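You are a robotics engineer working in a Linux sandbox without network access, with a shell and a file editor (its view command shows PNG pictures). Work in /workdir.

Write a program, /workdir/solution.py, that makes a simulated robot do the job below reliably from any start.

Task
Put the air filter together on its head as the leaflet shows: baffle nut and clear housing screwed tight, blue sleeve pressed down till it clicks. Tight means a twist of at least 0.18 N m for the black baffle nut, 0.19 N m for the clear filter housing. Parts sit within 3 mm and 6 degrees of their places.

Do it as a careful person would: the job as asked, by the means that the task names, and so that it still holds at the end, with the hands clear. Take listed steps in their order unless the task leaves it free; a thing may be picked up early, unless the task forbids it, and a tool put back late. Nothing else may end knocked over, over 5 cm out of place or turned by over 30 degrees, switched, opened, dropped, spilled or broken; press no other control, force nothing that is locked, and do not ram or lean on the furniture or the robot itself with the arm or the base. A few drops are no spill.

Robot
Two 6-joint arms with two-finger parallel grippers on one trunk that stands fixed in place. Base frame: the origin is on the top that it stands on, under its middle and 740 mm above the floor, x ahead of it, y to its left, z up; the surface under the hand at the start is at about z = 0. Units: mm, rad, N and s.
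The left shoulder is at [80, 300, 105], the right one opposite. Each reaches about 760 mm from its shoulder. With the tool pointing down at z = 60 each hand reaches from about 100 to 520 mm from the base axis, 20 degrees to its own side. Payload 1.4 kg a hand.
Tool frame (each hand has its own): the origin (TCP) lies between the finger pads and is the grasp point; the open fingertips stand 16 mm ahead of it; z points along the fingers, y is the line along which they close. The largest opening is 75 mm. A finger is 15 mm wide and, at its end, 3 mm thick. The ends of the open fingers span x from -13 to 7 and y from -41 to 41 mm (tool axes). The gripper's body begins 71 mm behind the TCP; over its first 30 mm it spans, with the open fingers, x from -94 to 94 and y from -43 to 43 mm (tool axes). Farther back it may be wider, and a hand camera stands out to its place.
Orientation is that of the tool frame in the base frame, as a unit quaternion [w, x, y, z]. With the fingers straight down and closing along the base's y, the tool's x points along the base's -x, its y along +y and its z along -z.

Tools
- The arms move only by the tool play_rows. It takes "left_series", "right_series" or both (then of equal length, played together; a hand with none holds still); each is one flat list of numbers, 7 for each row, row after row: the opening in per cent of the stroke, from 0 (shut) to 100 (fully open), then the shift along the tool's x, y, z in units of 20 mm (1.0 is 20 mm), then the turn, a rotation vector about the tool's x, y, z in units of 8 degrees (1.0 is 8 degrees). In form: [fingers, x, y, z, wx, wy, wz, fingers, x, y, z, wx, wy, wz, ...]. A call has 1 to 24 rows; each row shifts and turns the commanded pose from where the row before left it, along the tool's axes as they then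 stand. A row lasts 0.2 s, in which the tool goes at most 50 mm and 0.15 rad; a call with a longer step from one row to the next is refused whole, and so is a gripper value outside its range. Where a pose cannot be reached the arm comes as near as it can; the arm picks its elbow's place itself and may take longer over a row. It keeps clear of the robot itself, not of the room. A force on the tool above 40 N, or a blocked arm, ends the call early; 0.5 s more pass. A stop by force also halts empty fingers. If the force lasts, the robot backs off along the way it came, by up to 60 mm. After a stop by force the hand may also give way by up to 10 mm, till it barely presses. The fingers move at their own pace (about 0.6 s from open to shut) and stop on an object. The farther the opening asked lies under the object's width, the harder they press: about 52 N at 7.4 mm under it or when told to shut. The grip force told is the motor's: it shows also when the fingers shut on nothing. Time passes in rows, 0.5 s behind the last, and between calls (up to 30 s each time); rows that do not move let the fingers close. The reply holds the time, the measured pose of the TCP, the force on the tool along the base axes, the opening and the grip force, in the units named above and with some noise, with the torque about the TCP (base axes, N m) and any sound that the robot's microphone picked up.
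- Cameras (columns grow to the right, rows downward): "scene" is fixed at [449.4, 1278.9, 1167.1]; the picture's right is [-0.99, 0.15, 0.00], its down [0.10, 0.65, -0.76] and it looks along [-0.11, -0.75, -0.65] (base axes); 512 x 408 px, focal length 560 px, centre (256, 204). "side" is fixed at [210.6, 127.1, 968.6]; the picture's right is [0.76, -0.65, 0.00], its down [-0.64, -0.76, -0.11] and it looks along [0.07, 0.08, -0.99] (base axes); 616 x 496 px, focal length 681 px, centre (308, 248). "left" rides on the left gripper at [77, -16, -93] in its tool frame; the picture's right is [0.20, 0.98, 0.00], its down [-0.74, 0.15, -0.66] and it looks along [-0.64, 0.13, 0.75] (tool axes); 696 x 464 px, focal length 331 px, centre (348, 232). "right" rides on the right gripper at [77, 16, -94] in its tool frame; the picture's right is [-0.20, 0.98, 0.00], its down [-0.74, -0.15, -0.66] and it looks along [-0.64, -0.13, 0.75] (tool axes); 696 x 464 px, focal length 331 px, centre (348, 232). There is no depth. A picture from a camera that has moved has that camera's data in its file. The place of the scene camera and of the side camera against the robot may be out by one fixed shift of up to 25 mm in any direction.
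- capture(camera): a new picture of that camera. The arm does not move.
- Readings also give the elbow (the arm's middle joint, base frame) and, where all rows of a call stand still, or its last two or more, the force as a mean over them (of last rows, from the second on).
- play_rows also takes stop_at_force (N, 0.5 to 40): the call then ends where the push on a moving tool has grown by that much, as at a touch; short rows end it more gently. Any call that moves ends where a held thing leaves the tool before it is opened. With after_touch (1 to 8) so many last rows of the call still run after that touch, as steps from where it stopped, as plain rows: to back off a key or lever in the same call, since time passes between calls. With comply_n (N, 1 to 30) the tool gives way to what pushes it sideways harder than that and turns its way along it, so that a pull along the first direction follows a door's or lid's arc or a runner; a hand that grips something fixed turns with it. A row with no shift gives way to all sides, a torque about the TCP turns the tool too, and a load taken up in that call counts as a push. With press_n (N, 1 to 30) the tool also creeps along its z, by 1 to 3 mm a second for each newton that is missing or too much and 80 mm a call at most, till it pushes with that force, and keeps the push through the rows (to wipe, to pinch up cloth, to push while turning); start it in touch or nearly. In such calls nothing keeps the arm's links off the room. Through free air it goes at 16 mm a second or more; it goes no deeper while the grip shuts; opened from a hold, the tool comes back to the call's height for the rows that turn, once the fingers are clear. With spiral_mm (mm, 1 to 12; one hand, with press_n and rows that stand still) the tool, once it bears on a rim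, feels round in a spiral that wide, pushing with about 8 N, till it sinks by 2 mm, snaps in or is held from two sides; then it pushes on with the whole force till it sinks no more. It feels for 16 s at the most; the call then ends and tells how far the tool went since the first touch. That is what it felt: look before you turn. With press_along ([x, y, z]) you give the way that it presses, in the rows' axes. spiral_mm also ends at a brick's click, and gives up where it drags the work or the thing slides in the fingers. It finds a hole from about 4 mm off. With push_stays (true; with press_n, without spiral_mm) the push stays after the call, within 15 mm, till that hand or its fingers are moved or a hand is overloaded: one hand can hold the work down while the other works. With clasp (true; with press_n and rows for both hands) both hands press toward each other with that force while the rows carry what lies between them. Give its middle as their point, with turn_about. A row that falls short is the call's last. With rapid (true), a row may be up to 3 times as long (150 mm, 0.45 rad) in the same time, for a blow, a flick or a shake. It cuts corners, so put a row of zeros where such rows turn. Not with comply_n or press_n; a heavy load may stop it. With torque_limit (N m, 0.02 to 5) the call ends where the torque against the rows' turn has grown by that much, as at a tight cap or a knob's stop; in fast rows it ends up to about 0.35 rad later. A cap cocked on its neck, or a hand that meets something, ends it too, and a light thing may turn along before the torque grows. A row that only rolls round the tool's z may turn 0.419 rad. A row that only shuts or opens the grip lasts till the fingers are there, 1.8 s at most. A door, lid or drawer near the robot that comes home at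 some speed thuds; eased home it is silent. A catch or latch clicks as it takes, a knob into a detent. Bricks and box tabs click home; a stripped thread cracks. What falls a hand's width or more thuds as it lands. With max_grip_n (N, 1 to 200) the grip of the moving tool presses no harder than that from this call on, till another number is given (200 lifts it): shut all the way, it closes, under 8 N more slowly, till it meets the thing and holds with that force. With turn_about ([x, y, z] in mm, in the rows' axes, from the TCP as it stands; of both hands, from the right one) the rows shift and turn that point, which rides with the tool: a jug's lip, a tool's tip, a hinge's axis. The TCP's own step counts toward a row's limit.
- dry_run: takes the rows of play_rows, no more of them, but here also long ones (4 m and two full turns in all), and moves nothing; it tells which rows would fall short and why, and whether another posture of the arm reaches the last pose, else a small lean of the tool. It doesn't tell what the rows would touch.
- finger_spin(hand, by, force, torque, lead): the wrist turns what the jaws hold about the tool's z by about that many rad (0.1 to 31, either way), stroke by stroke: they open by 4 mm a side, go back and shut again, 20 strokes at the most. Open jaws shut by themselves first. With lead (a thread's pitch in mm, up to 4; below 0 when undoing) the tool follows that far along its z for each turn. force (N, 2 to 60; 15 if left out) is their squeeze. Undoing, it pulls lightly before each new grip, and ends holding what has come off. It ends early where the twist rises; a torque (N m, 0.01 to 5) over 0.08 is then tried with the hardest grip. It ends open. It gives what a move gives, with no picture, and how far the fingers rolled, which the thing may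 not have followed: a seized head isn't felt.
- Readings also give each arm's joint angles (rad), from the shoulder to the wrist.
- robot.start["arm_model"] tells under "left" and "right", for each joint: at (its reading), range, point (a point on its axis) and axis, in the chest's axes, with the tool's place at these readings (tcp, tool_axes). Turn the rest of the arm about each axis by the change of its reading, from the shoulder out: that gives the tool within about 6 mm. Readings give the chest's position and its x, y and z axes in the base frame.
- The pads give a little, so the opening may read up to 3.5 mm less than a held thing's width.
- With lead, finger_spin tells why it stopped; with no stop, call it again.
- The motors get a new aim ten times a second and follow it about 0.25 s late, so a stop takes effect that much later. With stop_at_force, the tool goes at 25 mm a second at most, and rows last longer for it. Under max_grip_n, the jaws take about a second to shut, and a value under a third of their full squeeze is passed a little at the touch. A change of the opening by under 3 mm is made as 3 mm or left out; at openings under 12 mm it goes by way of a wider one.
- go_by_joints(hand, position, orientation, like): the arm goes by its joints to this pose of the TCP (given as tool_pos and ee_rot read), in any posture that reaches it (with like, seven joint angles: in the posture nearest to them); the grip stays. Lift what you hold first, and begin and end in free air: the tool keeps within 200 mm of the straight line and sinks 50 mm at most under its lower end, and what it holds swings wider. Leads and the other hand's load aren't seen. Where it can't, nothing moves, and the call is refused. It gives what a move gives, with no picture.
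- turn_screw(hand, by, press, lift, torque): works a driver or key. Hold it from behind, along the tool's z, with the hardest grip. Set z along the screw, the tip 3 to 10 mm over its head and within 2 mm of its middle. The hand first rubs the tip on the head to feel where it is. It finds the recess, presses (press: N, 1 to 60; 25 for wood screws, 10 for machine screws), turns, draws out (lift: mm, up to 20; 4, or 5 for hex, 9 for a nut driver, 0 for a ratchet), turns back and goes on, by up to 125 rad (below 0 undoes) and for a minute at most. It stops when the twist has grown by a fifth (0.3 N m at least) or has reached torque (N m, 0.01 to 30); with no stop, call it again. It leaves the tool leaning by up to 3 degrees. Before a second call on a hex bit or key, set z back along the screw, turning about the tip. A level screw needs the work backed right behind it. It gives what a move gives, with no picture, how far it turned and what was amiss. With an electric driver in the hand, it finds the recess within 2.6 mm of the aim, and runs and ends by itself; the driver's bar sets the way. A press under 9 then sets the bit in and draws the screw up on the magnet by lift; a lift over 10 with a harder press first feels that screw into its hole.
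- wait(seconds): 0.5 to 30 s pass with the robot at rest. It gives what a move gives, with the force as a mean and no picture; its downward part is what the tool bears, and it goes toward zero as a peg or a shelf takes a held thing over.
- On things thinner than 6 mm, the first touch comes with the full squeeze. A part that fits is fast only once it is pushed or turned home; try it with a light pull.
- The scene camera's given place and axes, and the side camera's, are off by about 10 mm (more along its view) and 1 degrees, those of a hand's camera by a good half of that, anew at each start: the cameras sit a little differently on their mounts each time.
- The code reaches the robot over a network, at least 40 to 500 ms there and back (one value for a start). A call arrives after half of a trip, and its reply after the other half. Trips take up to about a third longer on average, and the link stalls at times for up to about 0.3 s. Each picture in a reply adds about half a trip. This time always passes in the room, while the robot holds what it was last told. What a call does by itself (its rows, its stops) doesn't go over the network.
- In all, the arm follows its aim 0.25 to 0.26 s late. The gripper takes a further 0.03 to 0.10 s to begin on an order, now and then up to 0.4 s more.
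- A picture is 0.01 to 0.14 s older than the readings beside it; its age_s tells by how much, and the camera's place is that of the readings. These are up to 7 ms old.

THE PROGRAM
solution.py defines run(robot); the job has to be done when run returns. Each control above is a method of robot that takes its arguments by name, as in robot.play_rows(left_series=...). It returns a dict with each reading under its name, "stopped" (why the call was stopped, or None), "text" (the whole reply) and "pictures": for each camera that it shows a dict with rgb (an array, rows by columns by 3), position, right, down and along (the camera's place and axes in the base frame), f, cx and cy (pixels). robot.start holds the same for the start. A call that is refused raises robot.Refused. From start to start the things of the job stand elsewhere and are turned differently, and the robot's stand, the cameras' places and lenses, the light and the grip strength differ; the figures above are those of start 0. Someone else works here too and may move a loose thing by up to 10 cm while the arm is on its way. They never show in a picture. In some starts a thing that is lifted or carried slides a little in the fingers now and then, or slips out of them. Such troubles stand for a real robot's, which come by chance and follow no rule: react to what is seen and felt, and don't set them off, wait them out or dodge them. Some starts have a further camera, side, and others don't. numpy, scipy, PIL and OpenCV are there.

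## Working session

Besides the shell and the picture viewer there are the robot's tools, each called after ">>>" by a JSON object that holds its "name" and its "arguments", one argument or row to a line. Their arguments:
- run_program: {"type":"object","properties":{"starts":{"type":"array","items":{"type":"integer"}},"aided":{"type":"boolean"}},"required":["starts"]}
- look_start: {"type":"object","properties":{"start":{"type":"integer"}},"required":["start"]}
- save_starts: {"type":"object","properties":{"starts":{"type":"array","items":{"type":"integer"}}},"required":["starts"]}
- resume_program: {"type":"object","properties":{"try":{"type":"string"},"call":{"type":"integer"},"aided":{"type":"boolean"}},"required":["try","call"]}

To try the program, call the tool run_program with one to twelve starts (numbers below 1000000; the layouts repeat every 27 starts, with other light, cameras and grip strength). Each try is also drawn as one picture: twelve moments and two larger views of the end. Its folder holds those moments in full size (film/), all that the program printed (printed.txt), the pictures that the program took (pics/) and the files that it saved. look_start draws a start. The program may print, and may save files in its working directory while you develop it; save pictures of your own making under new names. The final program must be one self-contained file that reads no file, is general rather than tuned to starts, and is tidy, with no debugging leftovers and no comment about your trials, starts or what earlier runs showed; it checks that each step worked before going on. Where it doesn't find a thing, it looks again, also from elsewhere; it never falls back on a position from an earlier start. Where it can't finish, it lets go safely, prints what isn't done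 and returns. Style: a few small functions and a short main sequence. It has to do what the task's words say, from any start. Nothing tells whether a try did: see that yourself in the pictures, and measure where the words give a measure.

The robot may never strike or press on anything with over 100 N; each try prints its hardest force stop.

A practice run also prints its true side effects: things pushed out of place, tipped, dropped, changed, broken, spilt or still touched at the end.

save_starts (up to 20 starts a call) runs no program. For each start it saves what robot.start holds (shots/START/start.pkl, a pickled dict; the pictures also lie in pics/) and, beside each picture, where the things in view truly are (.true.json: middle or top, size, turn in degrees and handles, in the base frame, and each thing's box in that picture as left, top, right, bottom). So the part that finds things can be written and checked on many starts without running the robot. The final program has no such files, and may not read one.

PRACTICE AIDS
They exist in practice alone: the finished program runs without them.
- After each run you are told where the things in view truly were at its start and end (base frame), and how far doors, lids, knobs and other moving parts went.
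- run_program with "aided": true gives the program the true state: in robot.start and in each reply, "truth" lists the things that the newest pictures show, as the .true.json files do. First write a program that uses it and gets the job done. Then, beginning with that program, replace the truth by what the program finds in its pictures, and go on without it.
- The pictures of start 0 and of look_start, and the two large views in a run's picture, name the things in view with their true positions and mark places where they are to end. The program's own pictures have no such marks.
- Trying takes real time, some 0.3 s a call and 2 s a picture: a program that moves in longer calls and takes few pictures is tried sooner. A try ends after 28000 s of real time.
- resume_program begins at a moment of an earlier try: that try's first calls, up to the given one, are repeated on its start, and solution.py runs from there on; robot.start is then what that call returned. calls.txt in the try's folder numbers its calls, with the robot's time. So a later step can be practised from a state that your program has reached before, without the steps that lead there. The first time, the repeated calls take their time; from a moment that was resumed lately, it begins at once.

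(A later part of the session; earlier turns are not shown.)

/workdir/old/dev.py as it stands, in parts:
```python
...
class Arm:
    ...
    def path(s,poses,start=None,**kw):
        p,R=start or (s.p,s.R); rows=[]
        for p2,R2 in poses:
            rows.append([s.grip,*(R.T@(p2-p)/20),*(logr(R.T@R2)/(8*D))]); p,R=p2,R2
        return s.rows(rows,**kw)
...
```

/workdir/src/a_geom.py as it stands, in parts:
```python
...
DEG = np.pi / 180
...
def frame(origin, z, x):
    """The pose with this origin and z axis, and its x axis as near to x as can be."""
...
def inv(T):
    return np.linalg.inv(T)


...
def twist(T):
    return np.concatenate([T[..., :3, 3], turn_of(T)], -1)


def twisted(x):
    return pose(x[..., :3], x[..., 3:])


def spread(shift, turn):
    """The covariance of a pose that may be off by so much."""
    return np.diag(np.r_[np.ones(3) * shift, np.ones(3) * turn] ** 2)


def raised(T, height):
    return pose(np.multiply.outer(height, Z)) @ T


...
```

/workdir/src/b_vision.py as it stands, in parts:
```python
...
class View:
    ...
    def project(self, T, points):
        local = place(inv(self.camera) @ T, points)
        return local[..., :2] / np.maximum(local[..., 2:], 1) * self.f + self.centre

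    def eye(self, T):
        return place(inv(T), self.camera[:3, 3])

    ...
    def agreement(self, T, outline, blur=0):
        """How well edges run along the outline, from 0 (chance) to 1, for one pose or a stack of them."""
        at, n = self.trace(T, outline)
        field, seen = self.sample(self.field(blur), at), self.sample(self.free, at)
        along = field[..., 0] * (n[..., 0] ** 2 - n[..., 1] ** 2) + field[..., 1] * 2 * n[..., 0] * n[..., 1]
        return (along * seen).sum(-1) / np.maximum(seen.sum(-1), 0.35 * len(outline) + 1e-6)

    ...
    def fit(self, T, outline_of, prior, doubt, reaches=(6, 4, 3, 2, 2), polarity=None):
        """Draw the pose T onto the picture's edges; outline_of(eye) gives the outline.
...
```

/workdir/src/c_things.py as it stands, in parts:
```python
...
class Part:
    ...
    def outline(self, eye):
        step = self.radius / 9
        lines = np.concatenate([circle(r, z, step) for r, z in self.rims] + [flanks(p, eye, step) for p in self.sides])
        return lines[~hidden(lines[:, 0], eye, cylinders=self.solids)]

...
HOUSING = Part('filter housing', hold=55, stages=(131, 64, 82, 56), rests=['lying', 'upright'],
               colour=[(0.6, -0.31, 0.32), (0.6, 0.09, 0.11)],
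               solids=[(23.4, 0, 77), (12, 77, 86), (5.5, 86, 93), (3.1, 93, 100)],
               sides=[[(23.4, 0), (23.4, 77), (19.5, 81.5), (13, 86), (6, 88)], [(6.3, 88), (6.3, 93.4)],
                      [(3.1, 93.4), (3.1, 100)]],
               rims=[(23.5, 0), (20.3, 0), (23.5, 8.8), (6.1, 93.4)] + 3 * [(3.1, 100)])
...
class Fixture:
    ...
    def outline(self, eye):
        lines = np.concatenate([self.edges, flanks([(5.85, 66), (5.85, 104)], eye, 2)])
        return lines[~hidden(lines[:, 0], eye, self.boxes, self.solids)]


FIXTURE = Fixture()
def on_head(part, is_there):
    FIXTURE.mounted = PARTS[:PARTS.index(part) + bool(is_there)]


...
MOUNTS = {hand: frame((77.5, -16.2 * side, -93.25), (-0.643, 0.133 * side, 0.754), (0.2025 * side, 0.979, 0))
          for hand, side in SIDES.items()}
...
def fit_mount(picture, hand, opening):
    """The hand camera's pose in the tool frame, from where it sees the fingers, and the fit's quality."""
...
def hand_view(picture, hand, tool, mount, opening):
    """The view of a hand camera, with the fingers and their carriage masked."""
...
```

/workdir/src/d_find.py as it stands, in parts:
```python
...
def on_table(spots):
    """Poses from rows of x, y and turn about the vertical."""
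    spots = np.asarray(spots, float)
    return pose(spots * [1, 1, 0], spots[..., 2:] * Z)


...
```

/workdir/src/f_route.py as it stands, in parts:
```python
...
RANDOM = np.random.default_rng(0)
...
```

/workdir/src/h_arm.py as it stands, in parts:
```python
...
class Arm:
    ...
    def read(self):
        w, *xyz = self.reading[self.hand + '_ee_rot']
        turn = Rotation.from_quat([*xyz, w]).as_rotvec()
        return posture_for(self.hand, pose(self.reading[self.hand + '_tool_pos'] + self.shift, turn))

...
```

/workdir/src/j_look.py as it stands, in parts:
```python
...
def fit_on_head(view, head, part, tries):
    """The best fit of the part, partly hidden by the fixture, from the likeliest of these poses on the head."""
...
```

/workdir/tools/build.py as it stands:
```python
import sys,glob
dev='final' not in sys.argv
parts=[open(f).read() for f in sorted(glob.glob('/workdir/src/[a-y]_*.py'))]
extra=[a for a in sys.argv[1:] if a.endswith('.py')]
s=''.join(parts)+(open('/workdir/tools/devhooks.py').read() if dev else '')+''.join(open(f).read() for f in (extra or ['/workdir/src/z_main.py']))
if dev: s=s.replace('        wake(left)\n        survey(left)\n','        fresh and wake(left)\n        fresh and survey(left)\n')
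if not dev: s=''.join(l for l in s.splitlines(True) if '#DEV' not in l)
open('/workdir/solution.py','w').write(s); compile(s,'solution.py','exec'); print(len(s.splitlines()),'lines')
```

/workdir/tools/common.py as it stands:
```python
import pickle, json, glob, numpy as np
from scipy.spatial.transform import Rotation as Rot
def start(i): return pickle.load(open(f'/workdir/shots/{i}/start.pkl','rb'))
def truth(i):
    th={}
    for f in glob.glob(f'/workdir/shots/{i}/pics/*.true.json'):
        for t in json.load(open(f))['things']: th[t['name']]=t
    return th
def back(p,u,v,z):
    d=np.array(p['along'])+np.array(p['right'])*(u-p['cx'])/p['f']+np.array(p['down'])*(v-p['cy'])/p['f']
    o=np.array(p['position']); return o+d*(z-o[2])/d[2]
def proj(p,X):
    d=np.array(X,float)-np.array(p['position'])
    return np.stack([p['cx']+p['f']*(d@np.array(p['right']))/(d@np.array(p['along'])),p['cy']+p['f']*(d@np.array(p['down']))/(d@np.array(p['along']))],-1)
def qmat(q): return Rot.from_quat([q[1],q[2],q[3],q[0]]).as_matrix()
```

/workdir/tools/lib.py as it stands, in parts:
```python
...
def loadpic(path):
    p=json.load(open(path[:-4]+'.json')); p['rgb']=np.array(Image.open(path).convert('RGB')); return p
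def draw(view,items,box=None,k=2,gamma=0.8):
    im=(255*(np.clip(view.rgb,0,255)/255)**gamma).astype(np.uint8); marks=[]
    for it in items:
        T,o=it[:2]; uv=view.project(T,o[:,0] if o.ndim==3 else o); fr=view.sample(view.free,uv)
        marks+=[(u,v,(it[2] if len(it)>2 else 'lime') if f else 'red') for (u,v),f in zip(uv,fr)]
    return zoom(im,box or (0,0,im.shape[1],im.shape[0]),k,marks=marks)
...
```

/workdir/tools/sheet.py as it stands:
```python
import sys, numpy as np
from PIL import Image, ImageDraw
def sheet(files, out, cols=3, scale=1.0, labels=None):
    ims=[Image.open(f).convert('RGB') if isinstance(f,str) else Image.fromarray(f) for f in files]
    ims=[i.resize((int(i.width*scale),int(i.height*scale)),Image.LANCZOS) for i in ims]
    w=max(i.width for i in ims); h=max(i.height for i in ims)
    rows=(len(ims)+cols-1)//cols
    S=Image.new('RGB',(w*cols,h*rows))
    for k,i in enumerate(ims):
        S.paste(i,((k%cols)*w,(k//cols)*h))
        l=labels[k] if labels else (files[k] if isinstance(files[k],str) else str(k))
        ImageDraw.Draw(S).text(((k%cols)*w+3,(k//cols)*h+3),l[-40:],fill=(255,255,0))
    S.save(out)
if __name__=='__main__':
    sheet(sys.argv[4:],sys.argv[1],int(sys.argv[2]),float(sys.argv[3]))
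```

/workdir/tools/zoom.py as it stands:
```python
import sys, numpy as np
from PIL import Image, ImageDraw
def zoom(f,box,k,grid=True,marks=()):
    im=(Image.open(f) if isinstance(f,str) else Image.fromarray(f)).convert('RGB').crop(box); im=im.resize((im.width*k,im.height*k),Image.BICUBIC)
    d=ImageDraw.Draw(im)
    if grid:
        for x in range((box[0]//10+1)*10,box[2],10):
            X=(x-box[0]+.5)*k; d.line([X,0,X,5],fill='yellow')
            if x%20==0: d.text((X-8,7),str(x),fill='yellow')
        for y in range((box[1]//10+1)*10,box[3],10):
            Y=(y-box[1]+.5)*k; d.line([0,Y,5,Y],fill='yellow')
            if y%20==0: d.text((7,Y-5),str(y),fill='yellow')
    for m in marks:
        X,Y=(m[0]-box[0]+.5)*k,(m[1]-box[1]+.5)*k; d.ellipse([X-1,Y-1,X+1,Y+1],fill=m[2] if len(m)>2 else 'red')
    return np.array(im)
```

```bash
cd /workdir && for d in runs/05[01]_*; do grep -h "torque_limit=0.3" $d/log.txt | sed -E 's/.* M ([-0-9. ]+) op ([0-9.]+) ([0-9.]+) (.*)/\1 op \2 F \3 \4/' | cut -c1-95 | sed -E 's/stopped in row/row/; s/\(left hand\)//' | awk -v d=${d##*start} '{print d, $0}'; done | cut -c1-110
```

```text
373 0.11 0.14 -0.07 op 29.2 F 56.6 row 9 : the torque grew by the amount aske
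373 0.08 0.33 -0.28 op 45.2 F 57.4 row 7 : the torque grew by the amount aske
374 -0.06 -0.28 0.03 op 30.2 F 49.9 row 9 : the torque grew by the amount ask
374 0.1 0.36 -0.15 op 45.9 F 50.5 row 10 : the torque grew by the amount aske
375 0.0 0.11 -0.08 op 30.3 F 57.9 row 5 : the torque grew by the amount asked
375 -0.36 -0.69 -0.01 op 45.3 F 58.4 row 5 : the torque grew by the amount as
376 0.07 0.32 -0.12 op 29.2 F 56.6 row 5 : the torque grew by the amount aske
376 0.15 0.35 -0.16 op 45.6 F 56.9 row 6 : the torque grew by the amount aske
377 -0.09 -0.12 -0.01 op 29.8 F 49.8 row 8 : the torque grew by the amount as
377 -0.46 -0.58 -0.29 op 45.6 F 48.9 row 11 : the torque grew by the amount a
378 0.11 0.2 -0.09 op 30.7 F 52.2 row 9 : the torque grew by the amount asked
378 -0.22 -0.32 0.07 op 45.8 F 51.6 row 5 : the torque grew by the amount ask
379 0.06 -0.15 0.01 op 29.2 F 52.3 row 13 : the torque grew by the amount ask
379 0.15 0.24 -0.2 op 45.2 F 51.5 row 8 : the torque grew by the amount asked
380 0.07 0.17 -0.04 op 29.6 F 52.2 row 10 : the torque grew by the amount ask
380 -0.02 -0.09 -0.14 op 45.6 F 52.9 row 5 : the torque grew by the amount as
381 0.07 0.14 -0.03 op 30.6 F 55.6 row 8 : the torque grew by the amount aske
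381 -0.07 -0.16 -0.17 op 45.2 F 56.2 row 7 : the torque grew by the amount as
382 -0.1 -0.53 0.02 op 29.4 F 58.9 row 5 : the torque grew by the amount aske
382 0.02 -0.11 0.0 op 45.8 F 58.9 row 12 : the torque grew by the amount aske
383 -0.01 -0.12 0.01 op 30.5 F 55.1 row 7 : the torque grew by the amount ask
383 0.01 -0.08 -0.18 op 45.6 F 54.9 row 7 : the torque grew by the amount ask
384 0.0 -0.08 -0.09 op 30.4 F 51.8 row 7 : the torque grew by the amount aske
384 -0.25 -0.64 0.16 op 45.6 F 52.0 row 10 : the torque grew by the amount as
50001 0.03 -0.27 -0.03 op 30.4 F 57.6 row 5 : the torque grew by the amount ask
50001 -0.11 -0.34 0.06 op 45.6 F 57.6 row 12 : the torque grew by the amount as
50002 0.03 0.05 -0.04 op 29.2 F 58.1 row 5 : the torque grew by the amount aske
50002 0.05 0.12 -0.07 op 46.1 F 57.4 row 7 : the torque grew by the amount aske
50003 -0.21 -0.13 -0.09 op 29.5 F 49.4 row 9 : the torque grew by the amount as
50003 0.18 0.04 0.01 op 46.1 F 49.9 row 10 : the torque grew by the amount aske
50004 0.06 0.16 -0.06 op 30.7 F 51.9 row 9 : the torque grew by the amount aske
50004 0.08 0.0 -0.02 op 45.9 F 52.2 row 10 : the torque grew by the amount aske
50005 0.12 0.09 -0.06 op 30.7 F 52.3 row 10 : the torque grew by the amount ask
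50005 -0.02 -0.18 -0.08 op 45.5 F 51.4 row 3 : the torque grew by the amount as
50006 -0.31 -0.29 0.05 op 29.6 F 52.7 row 7 : the torque grew by the amount ask
50006 -0.01 0.01 -0.16 op 45.6 F 53.1 row 7 : the torque grew by the amount ask
50007 0.05 -0.13 -0.09 op 29.6 F 56.2 row 6 : the torque grew by the amount ask
50007 0.05 -0.11 -0.07 op 46.0 F 56.2 row 8 : the torque grew by the amount ask
50008 -0.16 -0.52 0.07 op 29.5 F 59.6 row 5 : the torque grew by the amount ask
50008 -0.05 -0.32 -0.04 op 45.8 F 59.4 row 7 : the torque grew by the amount as
50009 0.09 0.03 0.0 op 30.2 F 55.2 row 5 : the torque grew by the amount asked;
50009 0.23 0.13 -0.19 op 46.1 F 55.5 row 6 : the torque grew by the amount aske
50010 0.1 0.42 -0.07 op 29.7 F 51.9 row 6 : the torque grew by the amount asked
50010 0.03 -0.09 -0.1 op 45.8 F 52.0 row 7 : the torque grew by the amount aske
50011 -0.07 0.08 -0.05 op 29.2 F 53.9 row 8 : the torque grew by the amount ask
50011 -0.19 -0.58 0.12 op 45.4 F 54.4 row 11 : the torque grew by the amount as
50012 0.19 0.21 -0.16 op 30.4 F 51.1 row 5 : the torque grew by the amount aske
50012 -0.02 0.06 -0.02 op 46.0 F 51.1 row 7 : the torque grew by the amount ask
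```

```bash
cd /workdir && cp -r src old/src_ctx10b && python3 tools/build.py final && cp solution.py old/solution_final_a.py && grep -n -E "open\(|pickle|note\(|trace\(self, '|sketch|checkpoint|_CALLS|_NOW|truth|import " solution.py; tail -45 solution.py; ls
```

```text
1576 lines
6:import copy
7:import functools
8:import itertools
9:from collections import namedtuple
11:import cv2
12:import numpy as np
13:from scipy.spatial.transform import Rotation
                arm.press(force, 4)
        arm.press(1, 6)
        release(arm, part)
    return clicked()


# ---------------------------------------------------------------- the job

def mount(arm, part):
    """Do whatever the part needs next, until it is fast and seen to be home."""
    fasten = {NUT: screw_tight, HOUSING: screw_tight, SLEEVE: press_home}.get(part)
    fast, arm.sounds = fasten is None, ''
    for _ in range(30):
        try:
            if arm.load:
                insert(arm)
            elif part in arm.places:
                fetch(arm, part)
            elif not part.was_at_head or (height := inspect(arm, part)) is None:
                locate(arm, part)
            elif fast and abs(height - part.seat) < 3:
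                return
            elif fasten and height < part.caught:
                fast = fasten(arm, part)
            else:
                take_off_head(arm, part, height)
        except (Trouble, arm.robot.Refused) as trouble:
            print(f'{part.name}: {trouble}')
            part.setbacks += 1
    raise Trouble(f'the {part.name} could not be mounted')


def run(robot):
    places, to_do = {}, list(PARTS)
    left, right = Arm(robot, 'left', places), Arm(robot, 'right', places)
    left.other, right.other = right, left
    try:
        wake(left)
        survey(left)
        while to_do:
            mount(left, to_do[0])
            to_do.pop(0)
    except Exception as trouble:
        print(f'Giving up, as {trouble}. Not done:', ', '.join(part.name for part in to_do))
    clear_away(left)
old
pics
runs
shots
solution.py
src
start0
tools
view
```

>>> {"name": "run_program", "arguments": {
  "starts": [7013,7014,7015,7016,7017,7018,7019,7020,7021,7022,7023,7024]
}}

```text
start 7013: the program ran to its end; ended at 597 s after 343 calls; force stops 0; side effects: none; picture: runs/052_start7013/film.png
truly, at the start (base frame, mm): white swirl ring middle [438.0, 271.0, 5.0], turned -169.0 degrees; bronze filter element middle [307.0, 224.0, 16.0], turned -49.0 degrees; black baffle nut middle [365.0, 343.0, 6.0], turned -22.0 degrees; clear filter housing middle [114.0, -23.0, 23.0], turned -26.0 degrees; blue guard sleeve middle [632.0, 185.0, 31.0], turned -31.0 degrees; filter leaflet middle [490.0, -79.0, 133.0], turned -136.0 degrees
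truly, at the end (base frame, mm): white swirl ring middle [359.0, 158.0, 71.0], turned 163.0 degrees; bronze filter element middle [358.0, 158.0, 92.0], turned -27.0 degrees; black baffle nut middle [359.0, 158.0, 114.0], turned 141.0 degrees; clear filter housing middle [359.0, 158.0, 106.0], turned 88.0 degrees; blue guard sleeve middle [359.0, 158.0, 87.0], turned -33.0 degrees; filter leaflet middle [490.0, -79.0, 133.0], turned -136.0 degrees

start 7014: the program ran to its end; ended at 630 s after 347 calls; force stops 0; side effects: none; picture: runs/052_start7014/film.png
truly, at the start (base frame, mm): white swirl ring middle [125.0, 174.0, 5.0], turned 77.0 degrees; bronze filter element middle [105.0, 39.0, 16.0], turned -42.0 degrees; black baffle nut middle [247.0, 224.0, 6.0], turned -6.0 degrees; clear filter housing middle [269.0, -191.0, 23.0], turned 165.0 degrees; blue guard sleeve middle [364.0, 129.0, 31.0], turned 165.0 degrees; filter leaflet middle [549.0, 39.0, 133.0], turned -82.0 degrees; green pane middle [217.0, 675.0, 21.0], turned -90.0 degrees
truly, at the end (base frame, mm): white swirl ring middle [242.0, 65.0, 71.0], turned 55.0 degrees; bronze filter element middle [242.0, 65.0, 92.0], turned -20.0 degrees; black baffle nut middle [242.0, 65.0, 114.0], turned 135.0 degrees; clear filter housing middle [242.0, 65.0, 106.0], turned 110.0 degrees; blue guard sleeve middle [242.0, 65.0, 87.0], turned 147.0 degrees; filter leaflet middle [549.0, 39.0, 133.0], turned -82.0 degrees
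baffle nut: it has been moved
baffle nut: it is no longer in its place

start 7015: the program ran to its end; ended at 609 s after 338 calls; force stops 0; side effects: none; picture: runs/052_start7015/film.png
truly, at the start (base frame, mm): white swirl ring middle [460.0, 350.0, 5.0], turned -176.0 degrees; bronze filter element middle [86.0, 98.0, 16.0], turned -9.0 degrees; black baffle nut middle [525.0, 193.0, 6.0], turned 30.0 degrees; clear filter housing middle [284.0, -98.0, 23.0], turned 117.0 degrees; blue guard sleeve middle [409.0, 251.0, 31.0], turned -31.0 degrees; filter leaflet middle [540.0, -95.0, 133.0], turned -137.0 degrees; green pane middle [701.0, 536.0, 21.0], turned -135.0 degrees
truly, at the end (base frame, mm): white swirl ring middle [288.0, 87.0, 71.0], turned 105.0 degrees; bronze filter element middle [287.0, 87.0, 92.0], turned 23.0 degrees; black baffle nut middle [288.0, 87.0, 114.0], turned -159.0 degrees; clear filter housing middle [288.0, 87.0, 106.0], turned 76.0 degrees; blue guard sleeve middle [288.0, 87.0, 87.0], turned -58.0 degrees; filter leaflet middle [540.0, -95.0, 133.0], turned -137.0 degrees
swirl ring: it has been moved
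swirl ring: it is no longer in its place

start 7016: the program ran to its end; ended at 669 s after 337 calls; force stops 0; side effects: none; picture: runs/052_start7016/film.png
truly, at the start (base frame, mm): white swirl ring middle [314.0, 346.0, 5.0], turned -107.0 degrees; bronze filter element middle [240.0, 124.0, 16.0], turned -26.0 degrees; black baffle nut middle [337.0, 484.0, 6.0], turned -147.0 degrees; clear filter housing middle [436.0, 146.0, 23.0], turned 169.0 degrees; blue guard sleeve middle [184.0, 214.0, 31.0], turned 43.0 degrees; filter leaflet middle [517.0, -24.0, 133.0], turned -136.0 degrees
truly, at the end (base frame, mm): white swirl ring middle [324.0, 193.0, 71.0], turned -145.0 degrees; bronze filter element middle [323.0, 193.0, 92.0], turned 55.0 degrees; black baffle nut middle [323.0, 193.0, 114.0], turned 56.0 degrees; clear filter housing middle [323.0, 193.0, 106.0], turned 44.0 degrees; blue guard sleeve middle [323.0, 193.0, 87.0], turned 16.0 degrees; filter leaflet middle [517.0, -24.0, 133.0], turned -136.0 degrees
baffle nut: it has been moved
baffle nut: it is no longer in its place

start 7017: the program ran to its end; ended at 686 s after 343 calls; force stops 0; side effects: none; picture: runs/052_start7017/film.png
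truly, at the start (base frame, mm): white swirl ring middle [257.0, 58.0, 5.0], turned -101.0 degrees; bronze filter element middle [244.0, -68.0, 16.0], turned -126.0 degrees; black baffle nut middle [554.0, 223.0, 6.0], turned -142.0 degrees; clear filter housing middle [489.0, 82.0, 23.0], turned 22.0 degrees; blue guard sleeve middle [479.0, 272.0, 31.0], turned -166.0 degrees; filter leaflet middle [540.0, -58.0, 133.0], turned -136.0 degrees
truly, at the end (base frame, mm): white swirl ring middle [359.0, 158.0, 71.0], turned -81.0 degrees; bronze filter element middle [358.0, 158.0, 92.0], turned -92.0 degrees; black baffle nut middle [359.0, 158.0, 114.0], turned 43.0 degrees; clear filter housing middle [359.0, 158.0, 106.0], turned 32.0 degrees; blue guard sleeve middle [359.0, 158.0, 87.0], turned 166.0 degrees; filter leaflet middle [540.0, -58.0, 133.0], turned -136.0 degrees
filter housing: it stands elsewhere
filter housing: it slipped out of the fingers

start 7018: the program ran to its end; ended at 596 s after 313 calls; force stops 0; side effects: none; picture: runs/052_start7018/film.png
truly, at the start (base frame, mm): white swirl ring middle [208.0, 89.0, 5.0], turned 164.0 degrees; bronze filter element middle [155.0, -91.0, 16.0], turned -125.0 degrees; black baffle nut middle [494.0, 197.0, 6.0], turned -76.0 degrees; clear filter housing middle [293.0, 26.0, 23.0], turned -152.0 degrees; blue guard sleeve middle [430.0, 383.0, 31.0], turned -41.0 degrees; filter leaflet middle [496.0, -59.0, 133.0], turned -128.0 degrees
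truly, at the end (base frame, mm): white swirl ring middle [358.0, 158.0, 71.0], turned -162.0 degrees; bronze filter element middle [358.0, 158.0, 92.0], turned -65.0 degrees; black baffle nut middle [359.0, 158.0, 114.0], turned 119.0 degrees; clear filter housing middle [359.0, 158.0, 106.0], turned 13.0 degrees; blue guard sleeve middle [359.0, 158.0, 87.0], turned -80.0 degrees; filter leaflet middle [496.0, -59.0, 133.0], turned -128.0 degrees

start 7019: the program ran to its end; ended at 731 s after 348 calls; force stops 0; side effects: none; picture: runs/052_start7019/film.png
truly, at the start (base frame, mm): white swirl ring middle [285.0, 36.0, 5.0], turned -139.0 degrees; bronze filter element middle [252.0, -23.0, 16.0], turned 132.0 degrees; black baffle nut middle [692.0, 67.0, 6.0], turned -105.0 degrees; clear filter housing middle [201.0, 83.0, 23.0], turned -5.0 degrees; blue guard sleeve middle [403.0, 167.0, 31.0], turned -64.0 degrees; filter leaflet middle [453.0, -215.0, 133.0], turned 163.0 degrees
truly, at the end (base frame, mm): white swirl ring middle [415.0, 8.0, 71.0], turned -140.0 degrees; bronze filter element middle [415.0, 8.0, 92.0], turned 155.0 degrees; black baffle nut middle [415.0, 8.0, 114.0], turned 89.0 degrees; clear filter housing middle [415.0, 8.0, 106.0], turned 54.0 degrees; blue guard sleeve middle [415.0, 8.0, 87.0], turned -76.0 degrees; filter leaflet middle [453.0, -215.0, 133.0], turned 163.0 degrees

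start 7020: the program ran to its end; ended at 590 s after 315 calls; force stops 0; side effects: none; picture: runs/052_start7020/film.png
truly, at the start (base frame, mm): white swirl ring middle [380.0, 115.0, 5.0], turned 38.0 degrees; bronze filter element middle [316.0, 58.0, 16.0], turned -77.0 degrees; black baffle nut middle [367.0, 257.0, 6.0], turned -124.0 degrees; clear filter housing middle [206.0, -4.0, 23.0], turned 88.0 degrees; blue guard sleeve middle [154.0, 212.0, 31.0], turned 130.0 degrees; filter leaflet middle [473.0, -25.0, 133.0], turned -140.0 degrees; green pane middle [666.0, 571.0, 21.0], turned -135.0 degrees
truly, at the end (base frame, mm): white swirl ring middle [252.0, 123.0, 71.0], turned 35.0 degrees; bronze filter element middle [252.0, 123.0, 92.0], turned -91.0 degrees; black baffle nut middle [252.0, 122.0, 114.0], turned 50.0 degrees; clear filter housing middle [252.0, 122.0, 106.0], turned 104.0 degrees; blue guard sleeve middle [252.0, 122.0, 87.0], turned 105.0 degrees; filter leaflet middle [473.0, -25.0, 133.0], turned -140.0 degrees

start 7021: the program ran to its end; ended at 766 s after 366 calls; force stops 0; side effects: none; picture: runs/052_start7021/film.png
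truly, at the start (base frame, mm): white swirl ring middle [243.0, -1.0, 5.0], turned -14.0 degrees; bronze filter element middle [287.0, 235.0, 16.0], turned 0.0 degrees; black baffle nut middle [392.0, 68.0, 6.0], turned 62.0 degrees; clear filter housing middle [379.0, -158.0, 23.0], turned 74.0 degrees; blue guard sleeve middle [115.0, 80.0, 31.0], turned -169.0 degrees; filter leaflet middle [567.0, -15.0, 133.0], turned -84.0 degrees
truly, at the end (base frame, mm): white swirl ring middle [292.0, 115.0, 71.0], turned 4.0 degrees; bronze filter element middle [292.0, 115.0, 92.0], turned -31.0 degrees; black baffle nut middle [292.0, 115.0, 114.0], turned -139.0 degrees; clear filter housing middle [292.0, 115.0, 106.0], turned 29.0 degrees; blue guard sleeve middle [292.0, 115.0, 87.0], turned -169.0 degrees; filter leaflet middle [567.0, -15.0, 133.0], turned -84.0 degrees
guard sleeve: it slipped out of the fingers

start 7022: the program ran to its end; ended at 592 s after 322 calls; force stops 0; side effects: none; picture: runs/052_start7022/film.png
truly, at the start (base frame, mm): white swirl ring middle [237.0, 203.0, 5.0], turned -84.0 degrees; bronze filter element middle [173.0, 161.0, 16.0], turned 62.0 degrees; black baffle nut middle [381.0, 247.0, 6.0], turned 5.0 degrees; clear filter housing middle [238.0, -44.0, 23.0], turned 152.0 degrees; blue guard sleeve middle [616.0, 246.0, 31.0], turned -116.0 degrees; filter leaflet middle [476.0, -99.0, 133.0], turned -143.0 degrees; green pane middle [737.0, 571.0, 21.0], turned -135.0 degrees
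truly, at the end (base frame, mm): white swirl ring middle [324.0, 122.0, 71.0], turned -101.0 degrees; bronze filter element middle [323.0, 123.0, 92.0], turned 47.0 degrees; black baffle nut middle [323.0, 122.0, 114.0], turned 165.0 degrees; clear filter housing middle [323.0, 122.0, 106.0], turned 58.0 degrees; blue guard sleeve middle [323.0, 122.0, 87.0], turned -155.0 degrees; filter leaflet middle [476.0, -99.0, 133.0], turned -143.0 degrees

start 7023: the program ran to its end; ended at 623 s after 330 calls; force stops 0; side effects: none; picture: runs/052_start7023/film.png
truly, at the start (base frame, mm): white swirl ring middle [560.0, 381.0, 5.0], turned 166.0 degrees; bronze filter element middle [255.0, -129.0, 16.0], turned 67.0 degrees; black baffle nut middle [236.0, 301.0, 6.0], turned 148.0 degrees; clear filter housing middle [234.0, 169.0, 23.0], turned 154.0 degrees; blue guard sleeve middle [400.0, 44.0, 31.0], turned 19.0 degrees; filter leaflet middle [619.0, -14.0, 133.0], turned -143.0 degrees
truly, at the end (base frame, mm): white swirl ring middle [359.0, 158.0, 71.0], turned 8.0 degrees; bronze filter element middle [358.0, 158.0, 92.0], turned 177.0 degrees; black baffle nut middle [359.0, 158.0, 114.0], turned -63.0 degrees; clear filter housing middle [359.0, 158.0, 106.0], turned 70.0 degrees; blue guard sleeve middle [359.0, 158.0, 87.0], turned 28.0 degrees; filter leaflet middle [619.0, -14.0, 133.0], turned -143.0 degrees
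filter element: it has been moved
filter element: it is no longer in its place

start 7024: the program ran to its end; ended at 839 s after 385 calls; force stops 0; side effects: none; picture: runs/052_start7024/film.png
truly, at the start (base frame, mm): white swirl ring middle [198.0, 98.0, 5.0], turned 122.0 degrees; bronze filter element middle [430.0, 59.0, 16.0], turned -104.0 degrees; black baffle nut middle [555.0, 453.0, 6.0], turned -112.0 degrees; clear filter housing middle [194.0, -35.0, 23.0], turned -14.0 degrees; blue guard sleeve middle [247.0, 217.0, 31.0], turned 134.0 degrees; filter leaflet middle [584.0, -23.0, 133.0], turned -133.0 degrees
truly, at the end (base frame, mm): white swirl ring middle [359.0, 157.0, 71.0], turned 143.0 degrees; bronze filter element middle [358.0, 158.0, 92.0], turned -96.0 degrees; black baffle nut middle [359.0, 158.0, 114.0], turned 51.0 degrees; clear filter housing middle [359.0, 158.0, 106.0], turned 69.0 degrees; blue guard sleeve middle [359.0, 158.0, 87.0], turned 108.0 degrees; filter leaflet middle [584.0, -23.0, 133.0], turned -133.0 degrees
filter housing: it is nowhere to be seen
filter housing: it is nowhere to be seen
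```

```bash
cd /workdir && ls runs/052_start7024 runs/052_start7024/pics | head -20; ls runs/052_start7024/pics/*.png | wc -l; cat runs/052_start7024/printed.txt; grep -n capture runs/052_start7024/calls.txt | awk '{printf "%s ", $0; if (NR%4==0) print ""}' | cut -c1-260 | head -40
```

```text
runs/052_start7024:
calls.txt
film
film.png
pics
printed.txt
solution.py

runs/052_start7024/pics:
000_left.json
000_left.png
000_right.json
000_right.png
000_scene.json
000_scene.png
000_side.json
000_side.png
003_left.json
003_left.png
006_left.json
85
filter housing: it is nowhere to be seen
filter housing: it is nowhere to be seen
3:3 3.6 s capture 5:5 5.8 s capture 7:7 7.9 s capture 11:11 18.6 s capture 
13:13 21.8 s capture 15:15 24.9 s capture 17:17 28.3 s capture 19:19 32.1 s capture 
21:21 37.5 s capture 23:23 42.3 s capture 25:25 47.4 s capture 28:28 67.8 s capture 
31:31 71.6 s capture 33:33 73.9 s capture 39:39 82.0 s capture 41:41 85.4 s capture 
43:43 87.5 s capture 53:53 105.6 s capture 56:56 110.0 s capture 58:58 112.7 s capture 
60:60 114.9 s capture 67:67 124.4 s capture 69:69 127.3 s capture 73:73 131.9 s capture 
83:83 149.7 s capture 86:86 155.2 s capture 90:90 160.5 s capture 94:94 165.1 s capture 
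101:101 174.8 s capture 103:103 179.5 s capture 106:106 182.8 s capture 117:117 216.4 s capture 
124:124 230.4 s capture 182:182 431.8 s capture 186:186 441.6 s capture 189:189 445.5 s capture 
192:192 449.0 s capture 197:197 456.0 s capture 199:199 461.8 s capture 203:203 466.5 s capture 
227:227 498.8 s capture 229:229 502.1 s capture 231:231 505.4 s capture 233:233 509.0 s capture 
235:235 514.9 s capture 237:237 520.8 s capture 239:239 523.7 s capture 241:241 527.0 s capture 
243:243 531.2 s capture 245:245 535.1 s capture 247:247 539.1 s capture 249:249 543.2 s capture 
251:251 546.0 s capture 253:253 549.7 s capture 256:256 555.5 s capture 258:258 559.6 s capture 
260:260 563.5 s capture 262:262 567.7 s capture 264:264 572.6 s capture 266:266 578.0 s capture 
268:268 583.4 s capture 270:270 587.0 s capture 272:272 591.2 s capture 274:274 598.4 s capture 
276:276 602.4 s capture 278:278 605.3 s capture 280:280 609.7 s capture 282:282 612.7 s capture 
284:284 615.7 s capture 287:287 621.1 s capture 292:292 629.8 s capture 328:328 754.8 s capture 
331:331 760.3 s capture 335:335 765.4 s capture 338:338 769.0 s capture 343:343 775.7 s capture 
345:345 779.5 s capture 347:347 781.7 s capture 370:370 814.0 s capture 375:375 820.8 s capture 
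384:384 836.5 s capture 
```

View /workdir/runs/052_start7024/film.png

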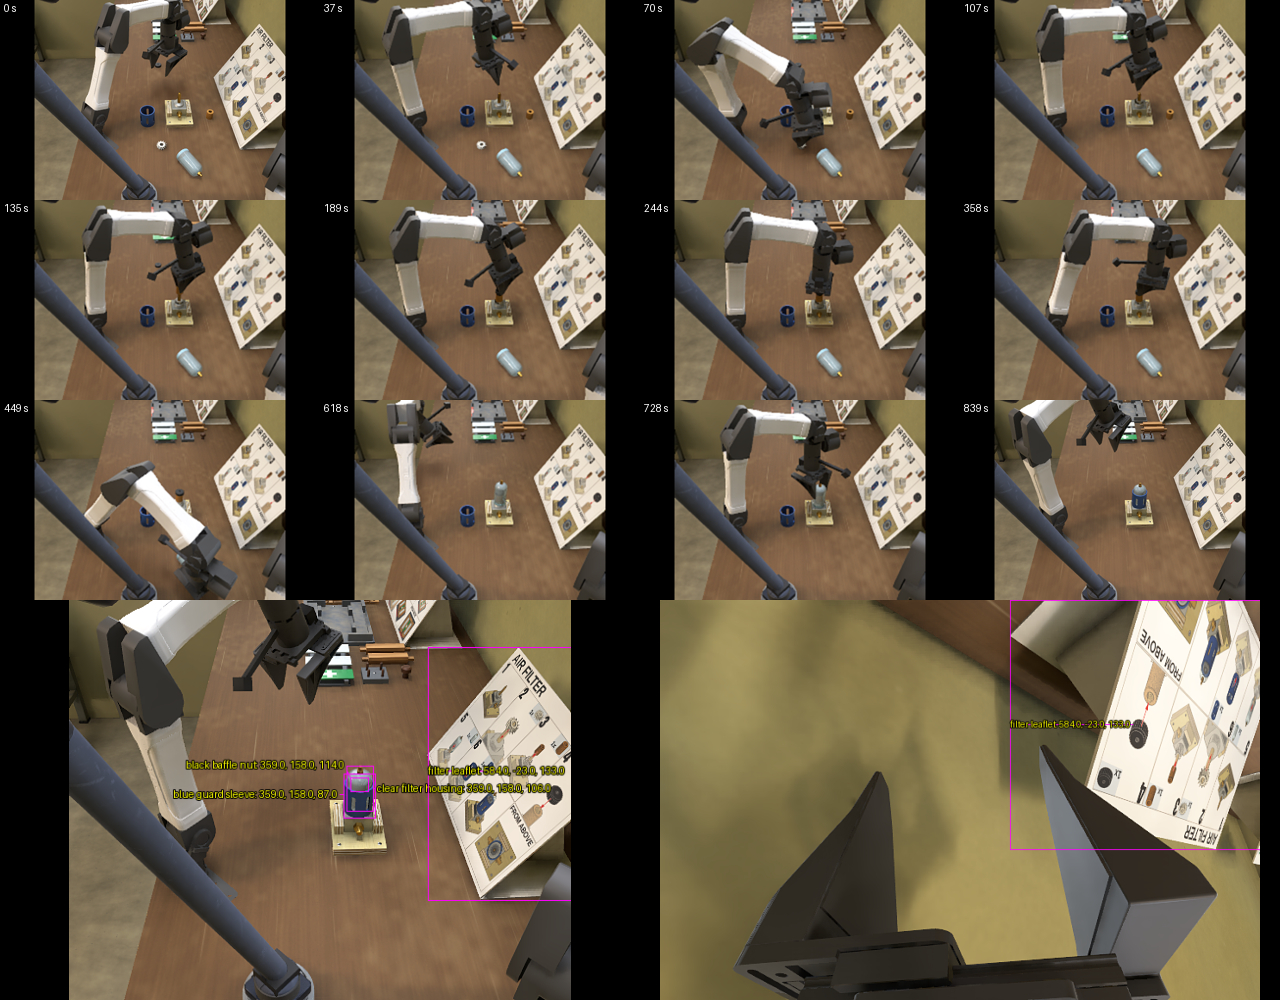

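```bash
cd /workdir && ls runs/052_start7024/pics | grep -E "^2[2-9].*png" | tr '\n' ' '; python3 - <<'EOF'
import sys; sys.path[:0]=['tools']
from PIL import Image
import glob
fs=sorted(glob.glob('runs/052_start7024/pics/*_left.png'))
idx={f.split('/')[-1][:3]:f for f in fs}
print(list(idx))
EOF
sed -n 200,230p runs/052_start7024/calls.txt | tr '\n' ';'
```

```text
221_left.png 225_left.png 228_left.png 231_left.png 237_left.png 239_left.png 243_left.png 269_left.png 271_left.png 273_left.png 275_left.png 277_left.png 279_left.png 281_left.png 284_left.png 286_left.png 288_left.png 290_left.png 292_left.png 294_left.png 296_left.png ['000', '003', '006', '008', '014', '016', '019', '022', '024', '027', '029', '032', '037', '041', '043', '051', '053', '056', '068', '072', '074', '077', '085', '087', '092', '104', '108', '113', '117', '125', '128', '131', '144', '153', '221', '225', '228', '231', '237', '239', '243', '269', '271', '273', '275', '277', '279', '281', '284', '286', '288', '290', '292', '294', '296', '300', '302', '304', '306', '308', '310', '312', '315', '317', '319', '321', '323', '325', '327', '329', '333', '338', '377', '380', '384', '388', '393', '395', '397', '421', '426', '435']
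200 463.5 s play_rows;201 464.7 s play_rows;202 466.0 s play_rows;203 466.5 s capture;204 468.3 s play_rows;205 469.5 s play_rows;206 470.7 s play_rows;207 471.9 s play_rows;208 473.1 s play_rows;209 474.4 s play_rows;210 475.6 s play_rows;211 476.8 s play_rows;212 478.0 s play_rows;213 479.2 s play_rows;214 480.5 s play_rows;215 481.6 s play_rows;216 482.9 s play_rows;217 484.2 s play_rows;218 485.3 s play_rows;219 486.6 s play_rows;220 488.0 s play_rows;221 489.2 s play_rows;222 490.4 s play_rows;223 491.6 s play_rows;224 493.1 s play_rows;225 495.2 s play_rows;226 498.2 s play_rows;227 498.8 s capture;228 501.7 s play_rows;229 502.1 s capture;230 504.8 s play_rows;
```

```bash
cd /workdir && python3 - <<'EOF'
import sys; sys.path[:0]=['tools']
from PIL import Image
from sheet import sheet
import glob
fs=sorted(glob.glob('runs/052_start7024/pics/*_left.png'))
k=[f.split('/')[-1][:3] for f in fs]; i=k.index('269')
sel=[fs[i],fs[i+14],fs[i+29],fs[i+30]]
print(sel)
sheet([Image.open(f).convert('RGB') for f in sel],'view/s.png',2,1.0,[f[-12:] for f in sel])
EOF
```

```text
['runs/052_start7024/pics/269_left.png', 'runs/052_start7024/pics/300_left.png', 'runs/052_start7024/pics/333_left.png', 'runs/052_start7024/pics/338_left.png']Traceback (most recent call last):
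  File "<stdin>", line 9, in <module>
  File "/workdir/tools/sheet.py", line 4, in sheet
    ims=[Image.open(f).convert('RGB') if isinstance(f,str) else Image.fromarray(f) for f in files]
                                                                ~~~~~~~~~~~~~~~^^^
    return frombuffer(mode, size, obj, "raw", rawmode, 0, 1)
    return frombytes(mode, size, data, decoder_name, args)
    im.frombytes(data, decoder_name, decoder_args)
    ~~~~~~~~~~~~^^^^^^^^^^^^^^^^^^^^^^^^^^^^^^^^^^
    s = d.decode(data)
TypeError: a bytes-like object is required, not 'Image'
```

View /workdir/view/s.png

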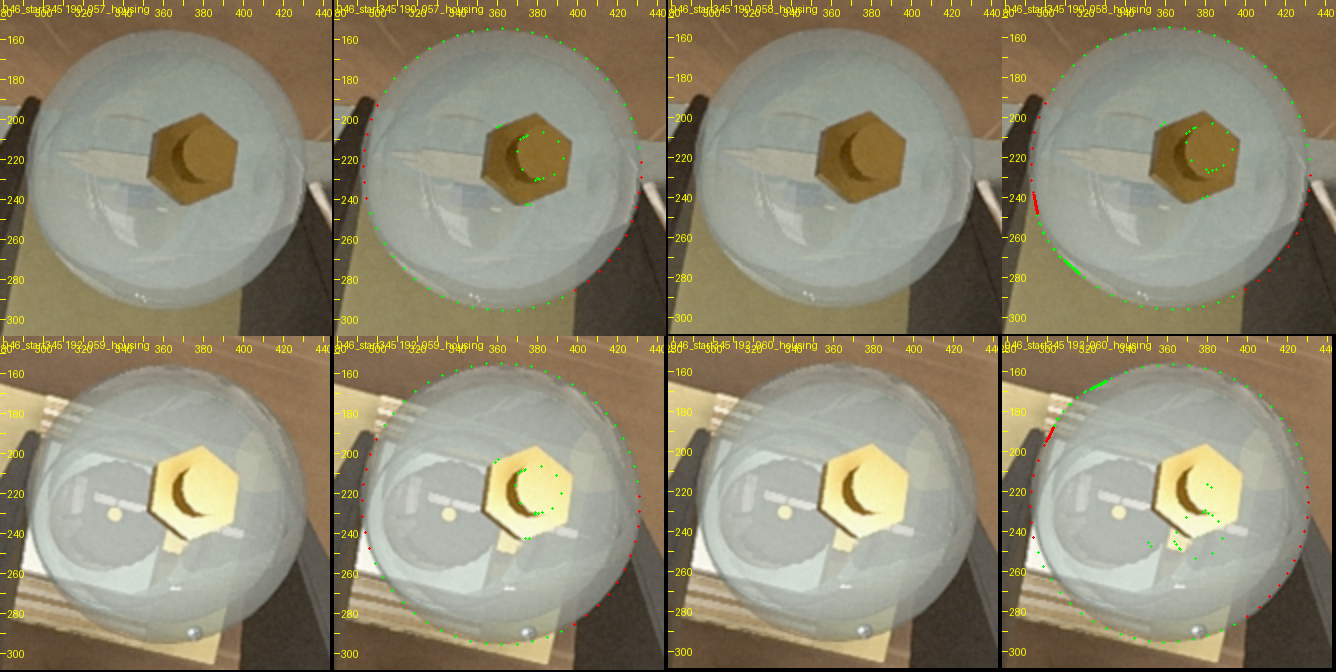

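```bash
cd /workdir && python3 - <<'EOF'
import sys; sys.path[:0]=['tools']
from sheet import sheet
sel=['runs/052_start7024/pics/%s_left.png'%k for k in ('269','300','333','338')]
sheet(sel,'view/s2.png',2,0.9,[f[-12:] for f in sel])
EOF
```

```text
(no output)
```

View /workdir/view/s2.png

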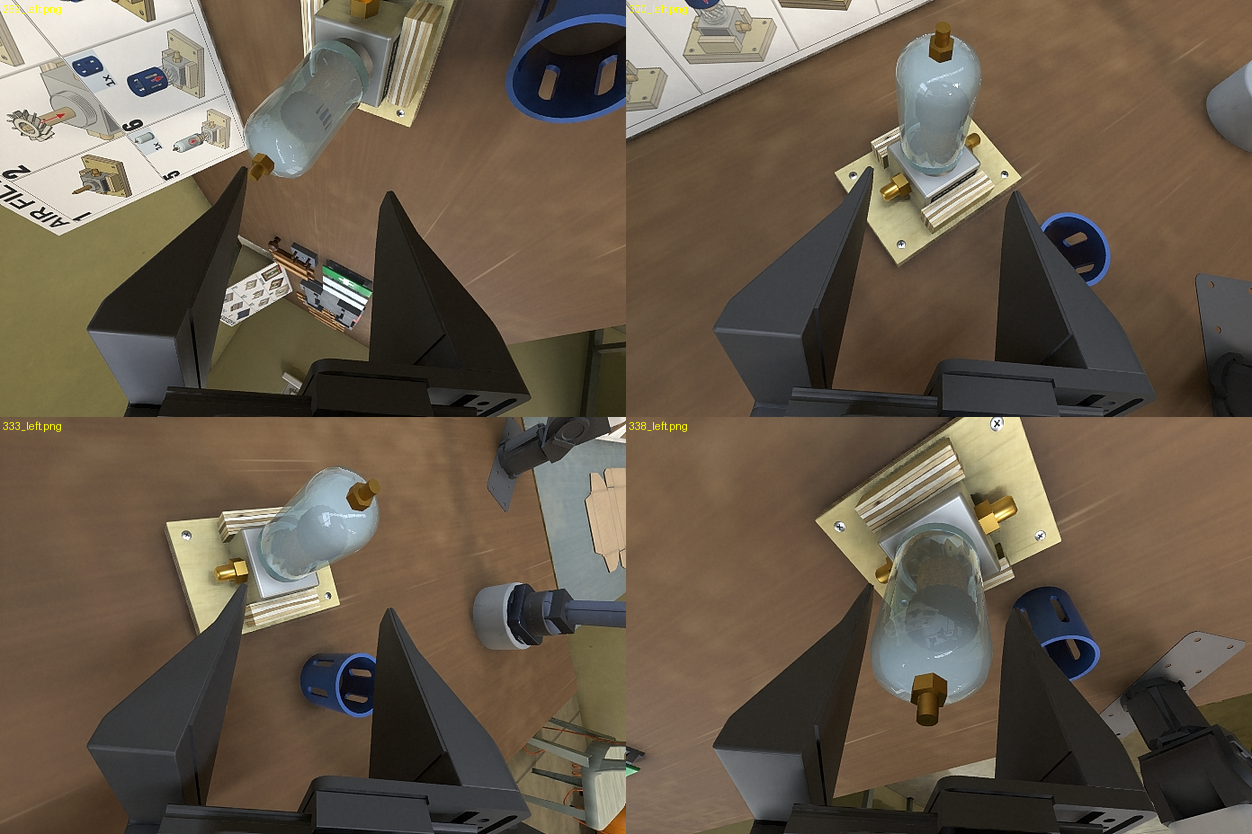

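```bash
cd /workdir && cat > /tmp/c1.py <<'EOF'
exec(open('/workdir/tools/lib.py').read())
d='runs/052_start7024/pics/'
def tool_of(p): return frame(p['position'],p['along'],p['right'])@inv(MOUNTS['left'])
mount=max((fit_mount(loadpic(d+k+'_left.png'),'left',o) for k,o in (('003',75),('006',52),('008',28))),key=lambda f:f[1])[0]
NEW=list(HOUSING.rims); OLD=[(23.5, 0), (20.3, 0), (23.5, 8.8), (3.1, 100)]
ims=[]
for k in ('269','300','333'):
    p=loadpic(d+k+'_left.png'); v=hand_view(p,'left',tool_of(p),mount,64.8)
    on_head(HOUSING,True)
    best=None
    for a in (45,135):
        T=on_table([359,158,a*DEG]); tr=T@twisted(RANDOM.normal(0,[10,10,8,.03,.03,.05],(20000,6)))
        ag=v.agreement(tr,FIXTURE.outline(v.eye(T))[::2],2)
        for G in tr[np.argsort(-ag)[:8]]:
            f=v.fit(G,FIXTURE.outline,G,spread(8,3*DEG),(8,6,4,3,2,2))
            if best is None or f.share>best.share: best=f
    head=best.pose; v.camera=on_table([*head[:2,3],np.arctan2(head[1,0],head[0,0])])@inv(head)@v.camera; head=on_table([*head[:2,3],np.arctan2(head[1,0],head[0,0])])
    print(k,'head share %.2f'%best.share)
    part=HOUSING
    square = raised(head, np.arange(part.seat - 4, part.entry))
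    askew = RANDOM.choice(square, 5000) @ twisted(RANDOM.normal(0, [2.5, 2.5, 0.3, 0.05, 0.05, 0], (5000, 6)))
    for name,rims in (('old',OLD),('new',NEW)):
        HOUSING.rims=rims
        for tn,tries in (('square',square),('askew',askew)):
            f=fit_on_head(v,head,part,tries); print('  ',name,tn,'%.2f'%f.share,twist(inv(head)@f.pose)/[1,1,1,DEG,DEG,DEG])
            if name=='new':
                c=v.project(f.pose,np.array([0,0,50.])); ims.append(draw(v,[(f.pose,HOUSING.outline(v.eye(f.pose)))],(int(c[0])-100,max(0,int(c[1])-100),int(c[0])+100,max(0,int(c[1])-100)+200),2))
sheet([np.array(i) for i in ims],'view/s2.png',3,1.0,['']*6)
EOF
python3 /tmp/c1.py; grep -h INSPECT runs/04[9]_*/log.txt runs/05[01]_*/log.txt | grep housing | awk '{print $4}' | sort -n | tr '\n' ' '; echo; grep -h INSPECT runs/04[68]_*/log.txt | grep housing | awk '{print $4}' | sort -n | tr '\n' ' '
```

```text
269 head share 0.88
   old square 0.30 [-0.39 -0.4  52.69  0.93 -0.45  0.  ]
   old askew 0.70 [ 1.06 -2.52 66.19  1.09  0.41  0.01]
   new square 0.29 [-0.39 -0.33 52.85  0.96 -0.43  0.  ]
   new askew 0.68 [ 1.02 -2.5  66.2   1.13  0.48  0.01]
300 head share 0.91
   old square 0.32 [ 0.03 -0.26 61.63 -0.59  0.54 -0.  ]
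   old askew 0.60 [ 1.54 -2.41 64.45  2.47  1.05  0.  ]
   new square 0.30 [ 0.24 -0.32 61.36 -0.59  0.27  0.  ]
   new askew 0.54 [ 1.55 -2.44 64.23  2.59  0.72 -0.01]
333 head share 0.90
   old square 0.25 [ 0.36 -0.99 64.2  -0.79 -0.01 -0.  ]
   old askew 0.66 [ 1.29 -2.83 63.51  1.45  0.1   0.  ]
   new square 0.27 [ 0.34 -1.12 63.96 -0.98  0.07 -0.  ]
   new askew 0.61 [ 1.33 -2.79 63.58  1.5   0.11  0.  ]
0.17 0.27 0.35 0.48 0.49 0.51 0.52 0.52 0.52 0.52 0.53 0.53 0.53 0.53 0.54 0.54 0.54 0.54 0.55 0.55 0.56 0.56 0.56 0.57 0.57 0.57 0.57 0.59 0.59 0.59 0.59 0.60 0.60 0.60 0.60 0.60 0.61 0.61 0.61 0.61 0.62 0.62 0.62 0.63 0.63 0.63 0.63 0.63 0.63 0.63 0.63 0.64 0.64 0.64 0.64 0.64 0.64 0.64 0.65 0.65 0.65 0.66 0.66 0.66 0.66 0.67 0.67 0.67 0.68 0.68 0.69 0.70 0.70 0.71 0.72 
0.24 0.29 0.49 0.50 0.52 0.53 0.54 0.55 0.56 0.56 0.56 0.56 0.56 0.56 0.57 0.58 0.58 0.59 0.60 0.60 0.60 0.61 0.61 0.61 0.61 0.62 0.62 0.63 0.64 0.64 0.65 0.65 0.66 0.66 0.66 0.66 0.66 0.66 0.66 0.67 0.67 0.67 0.67 0.67 0.68 0.69 0.69 0.69 0.71 0.74 
```

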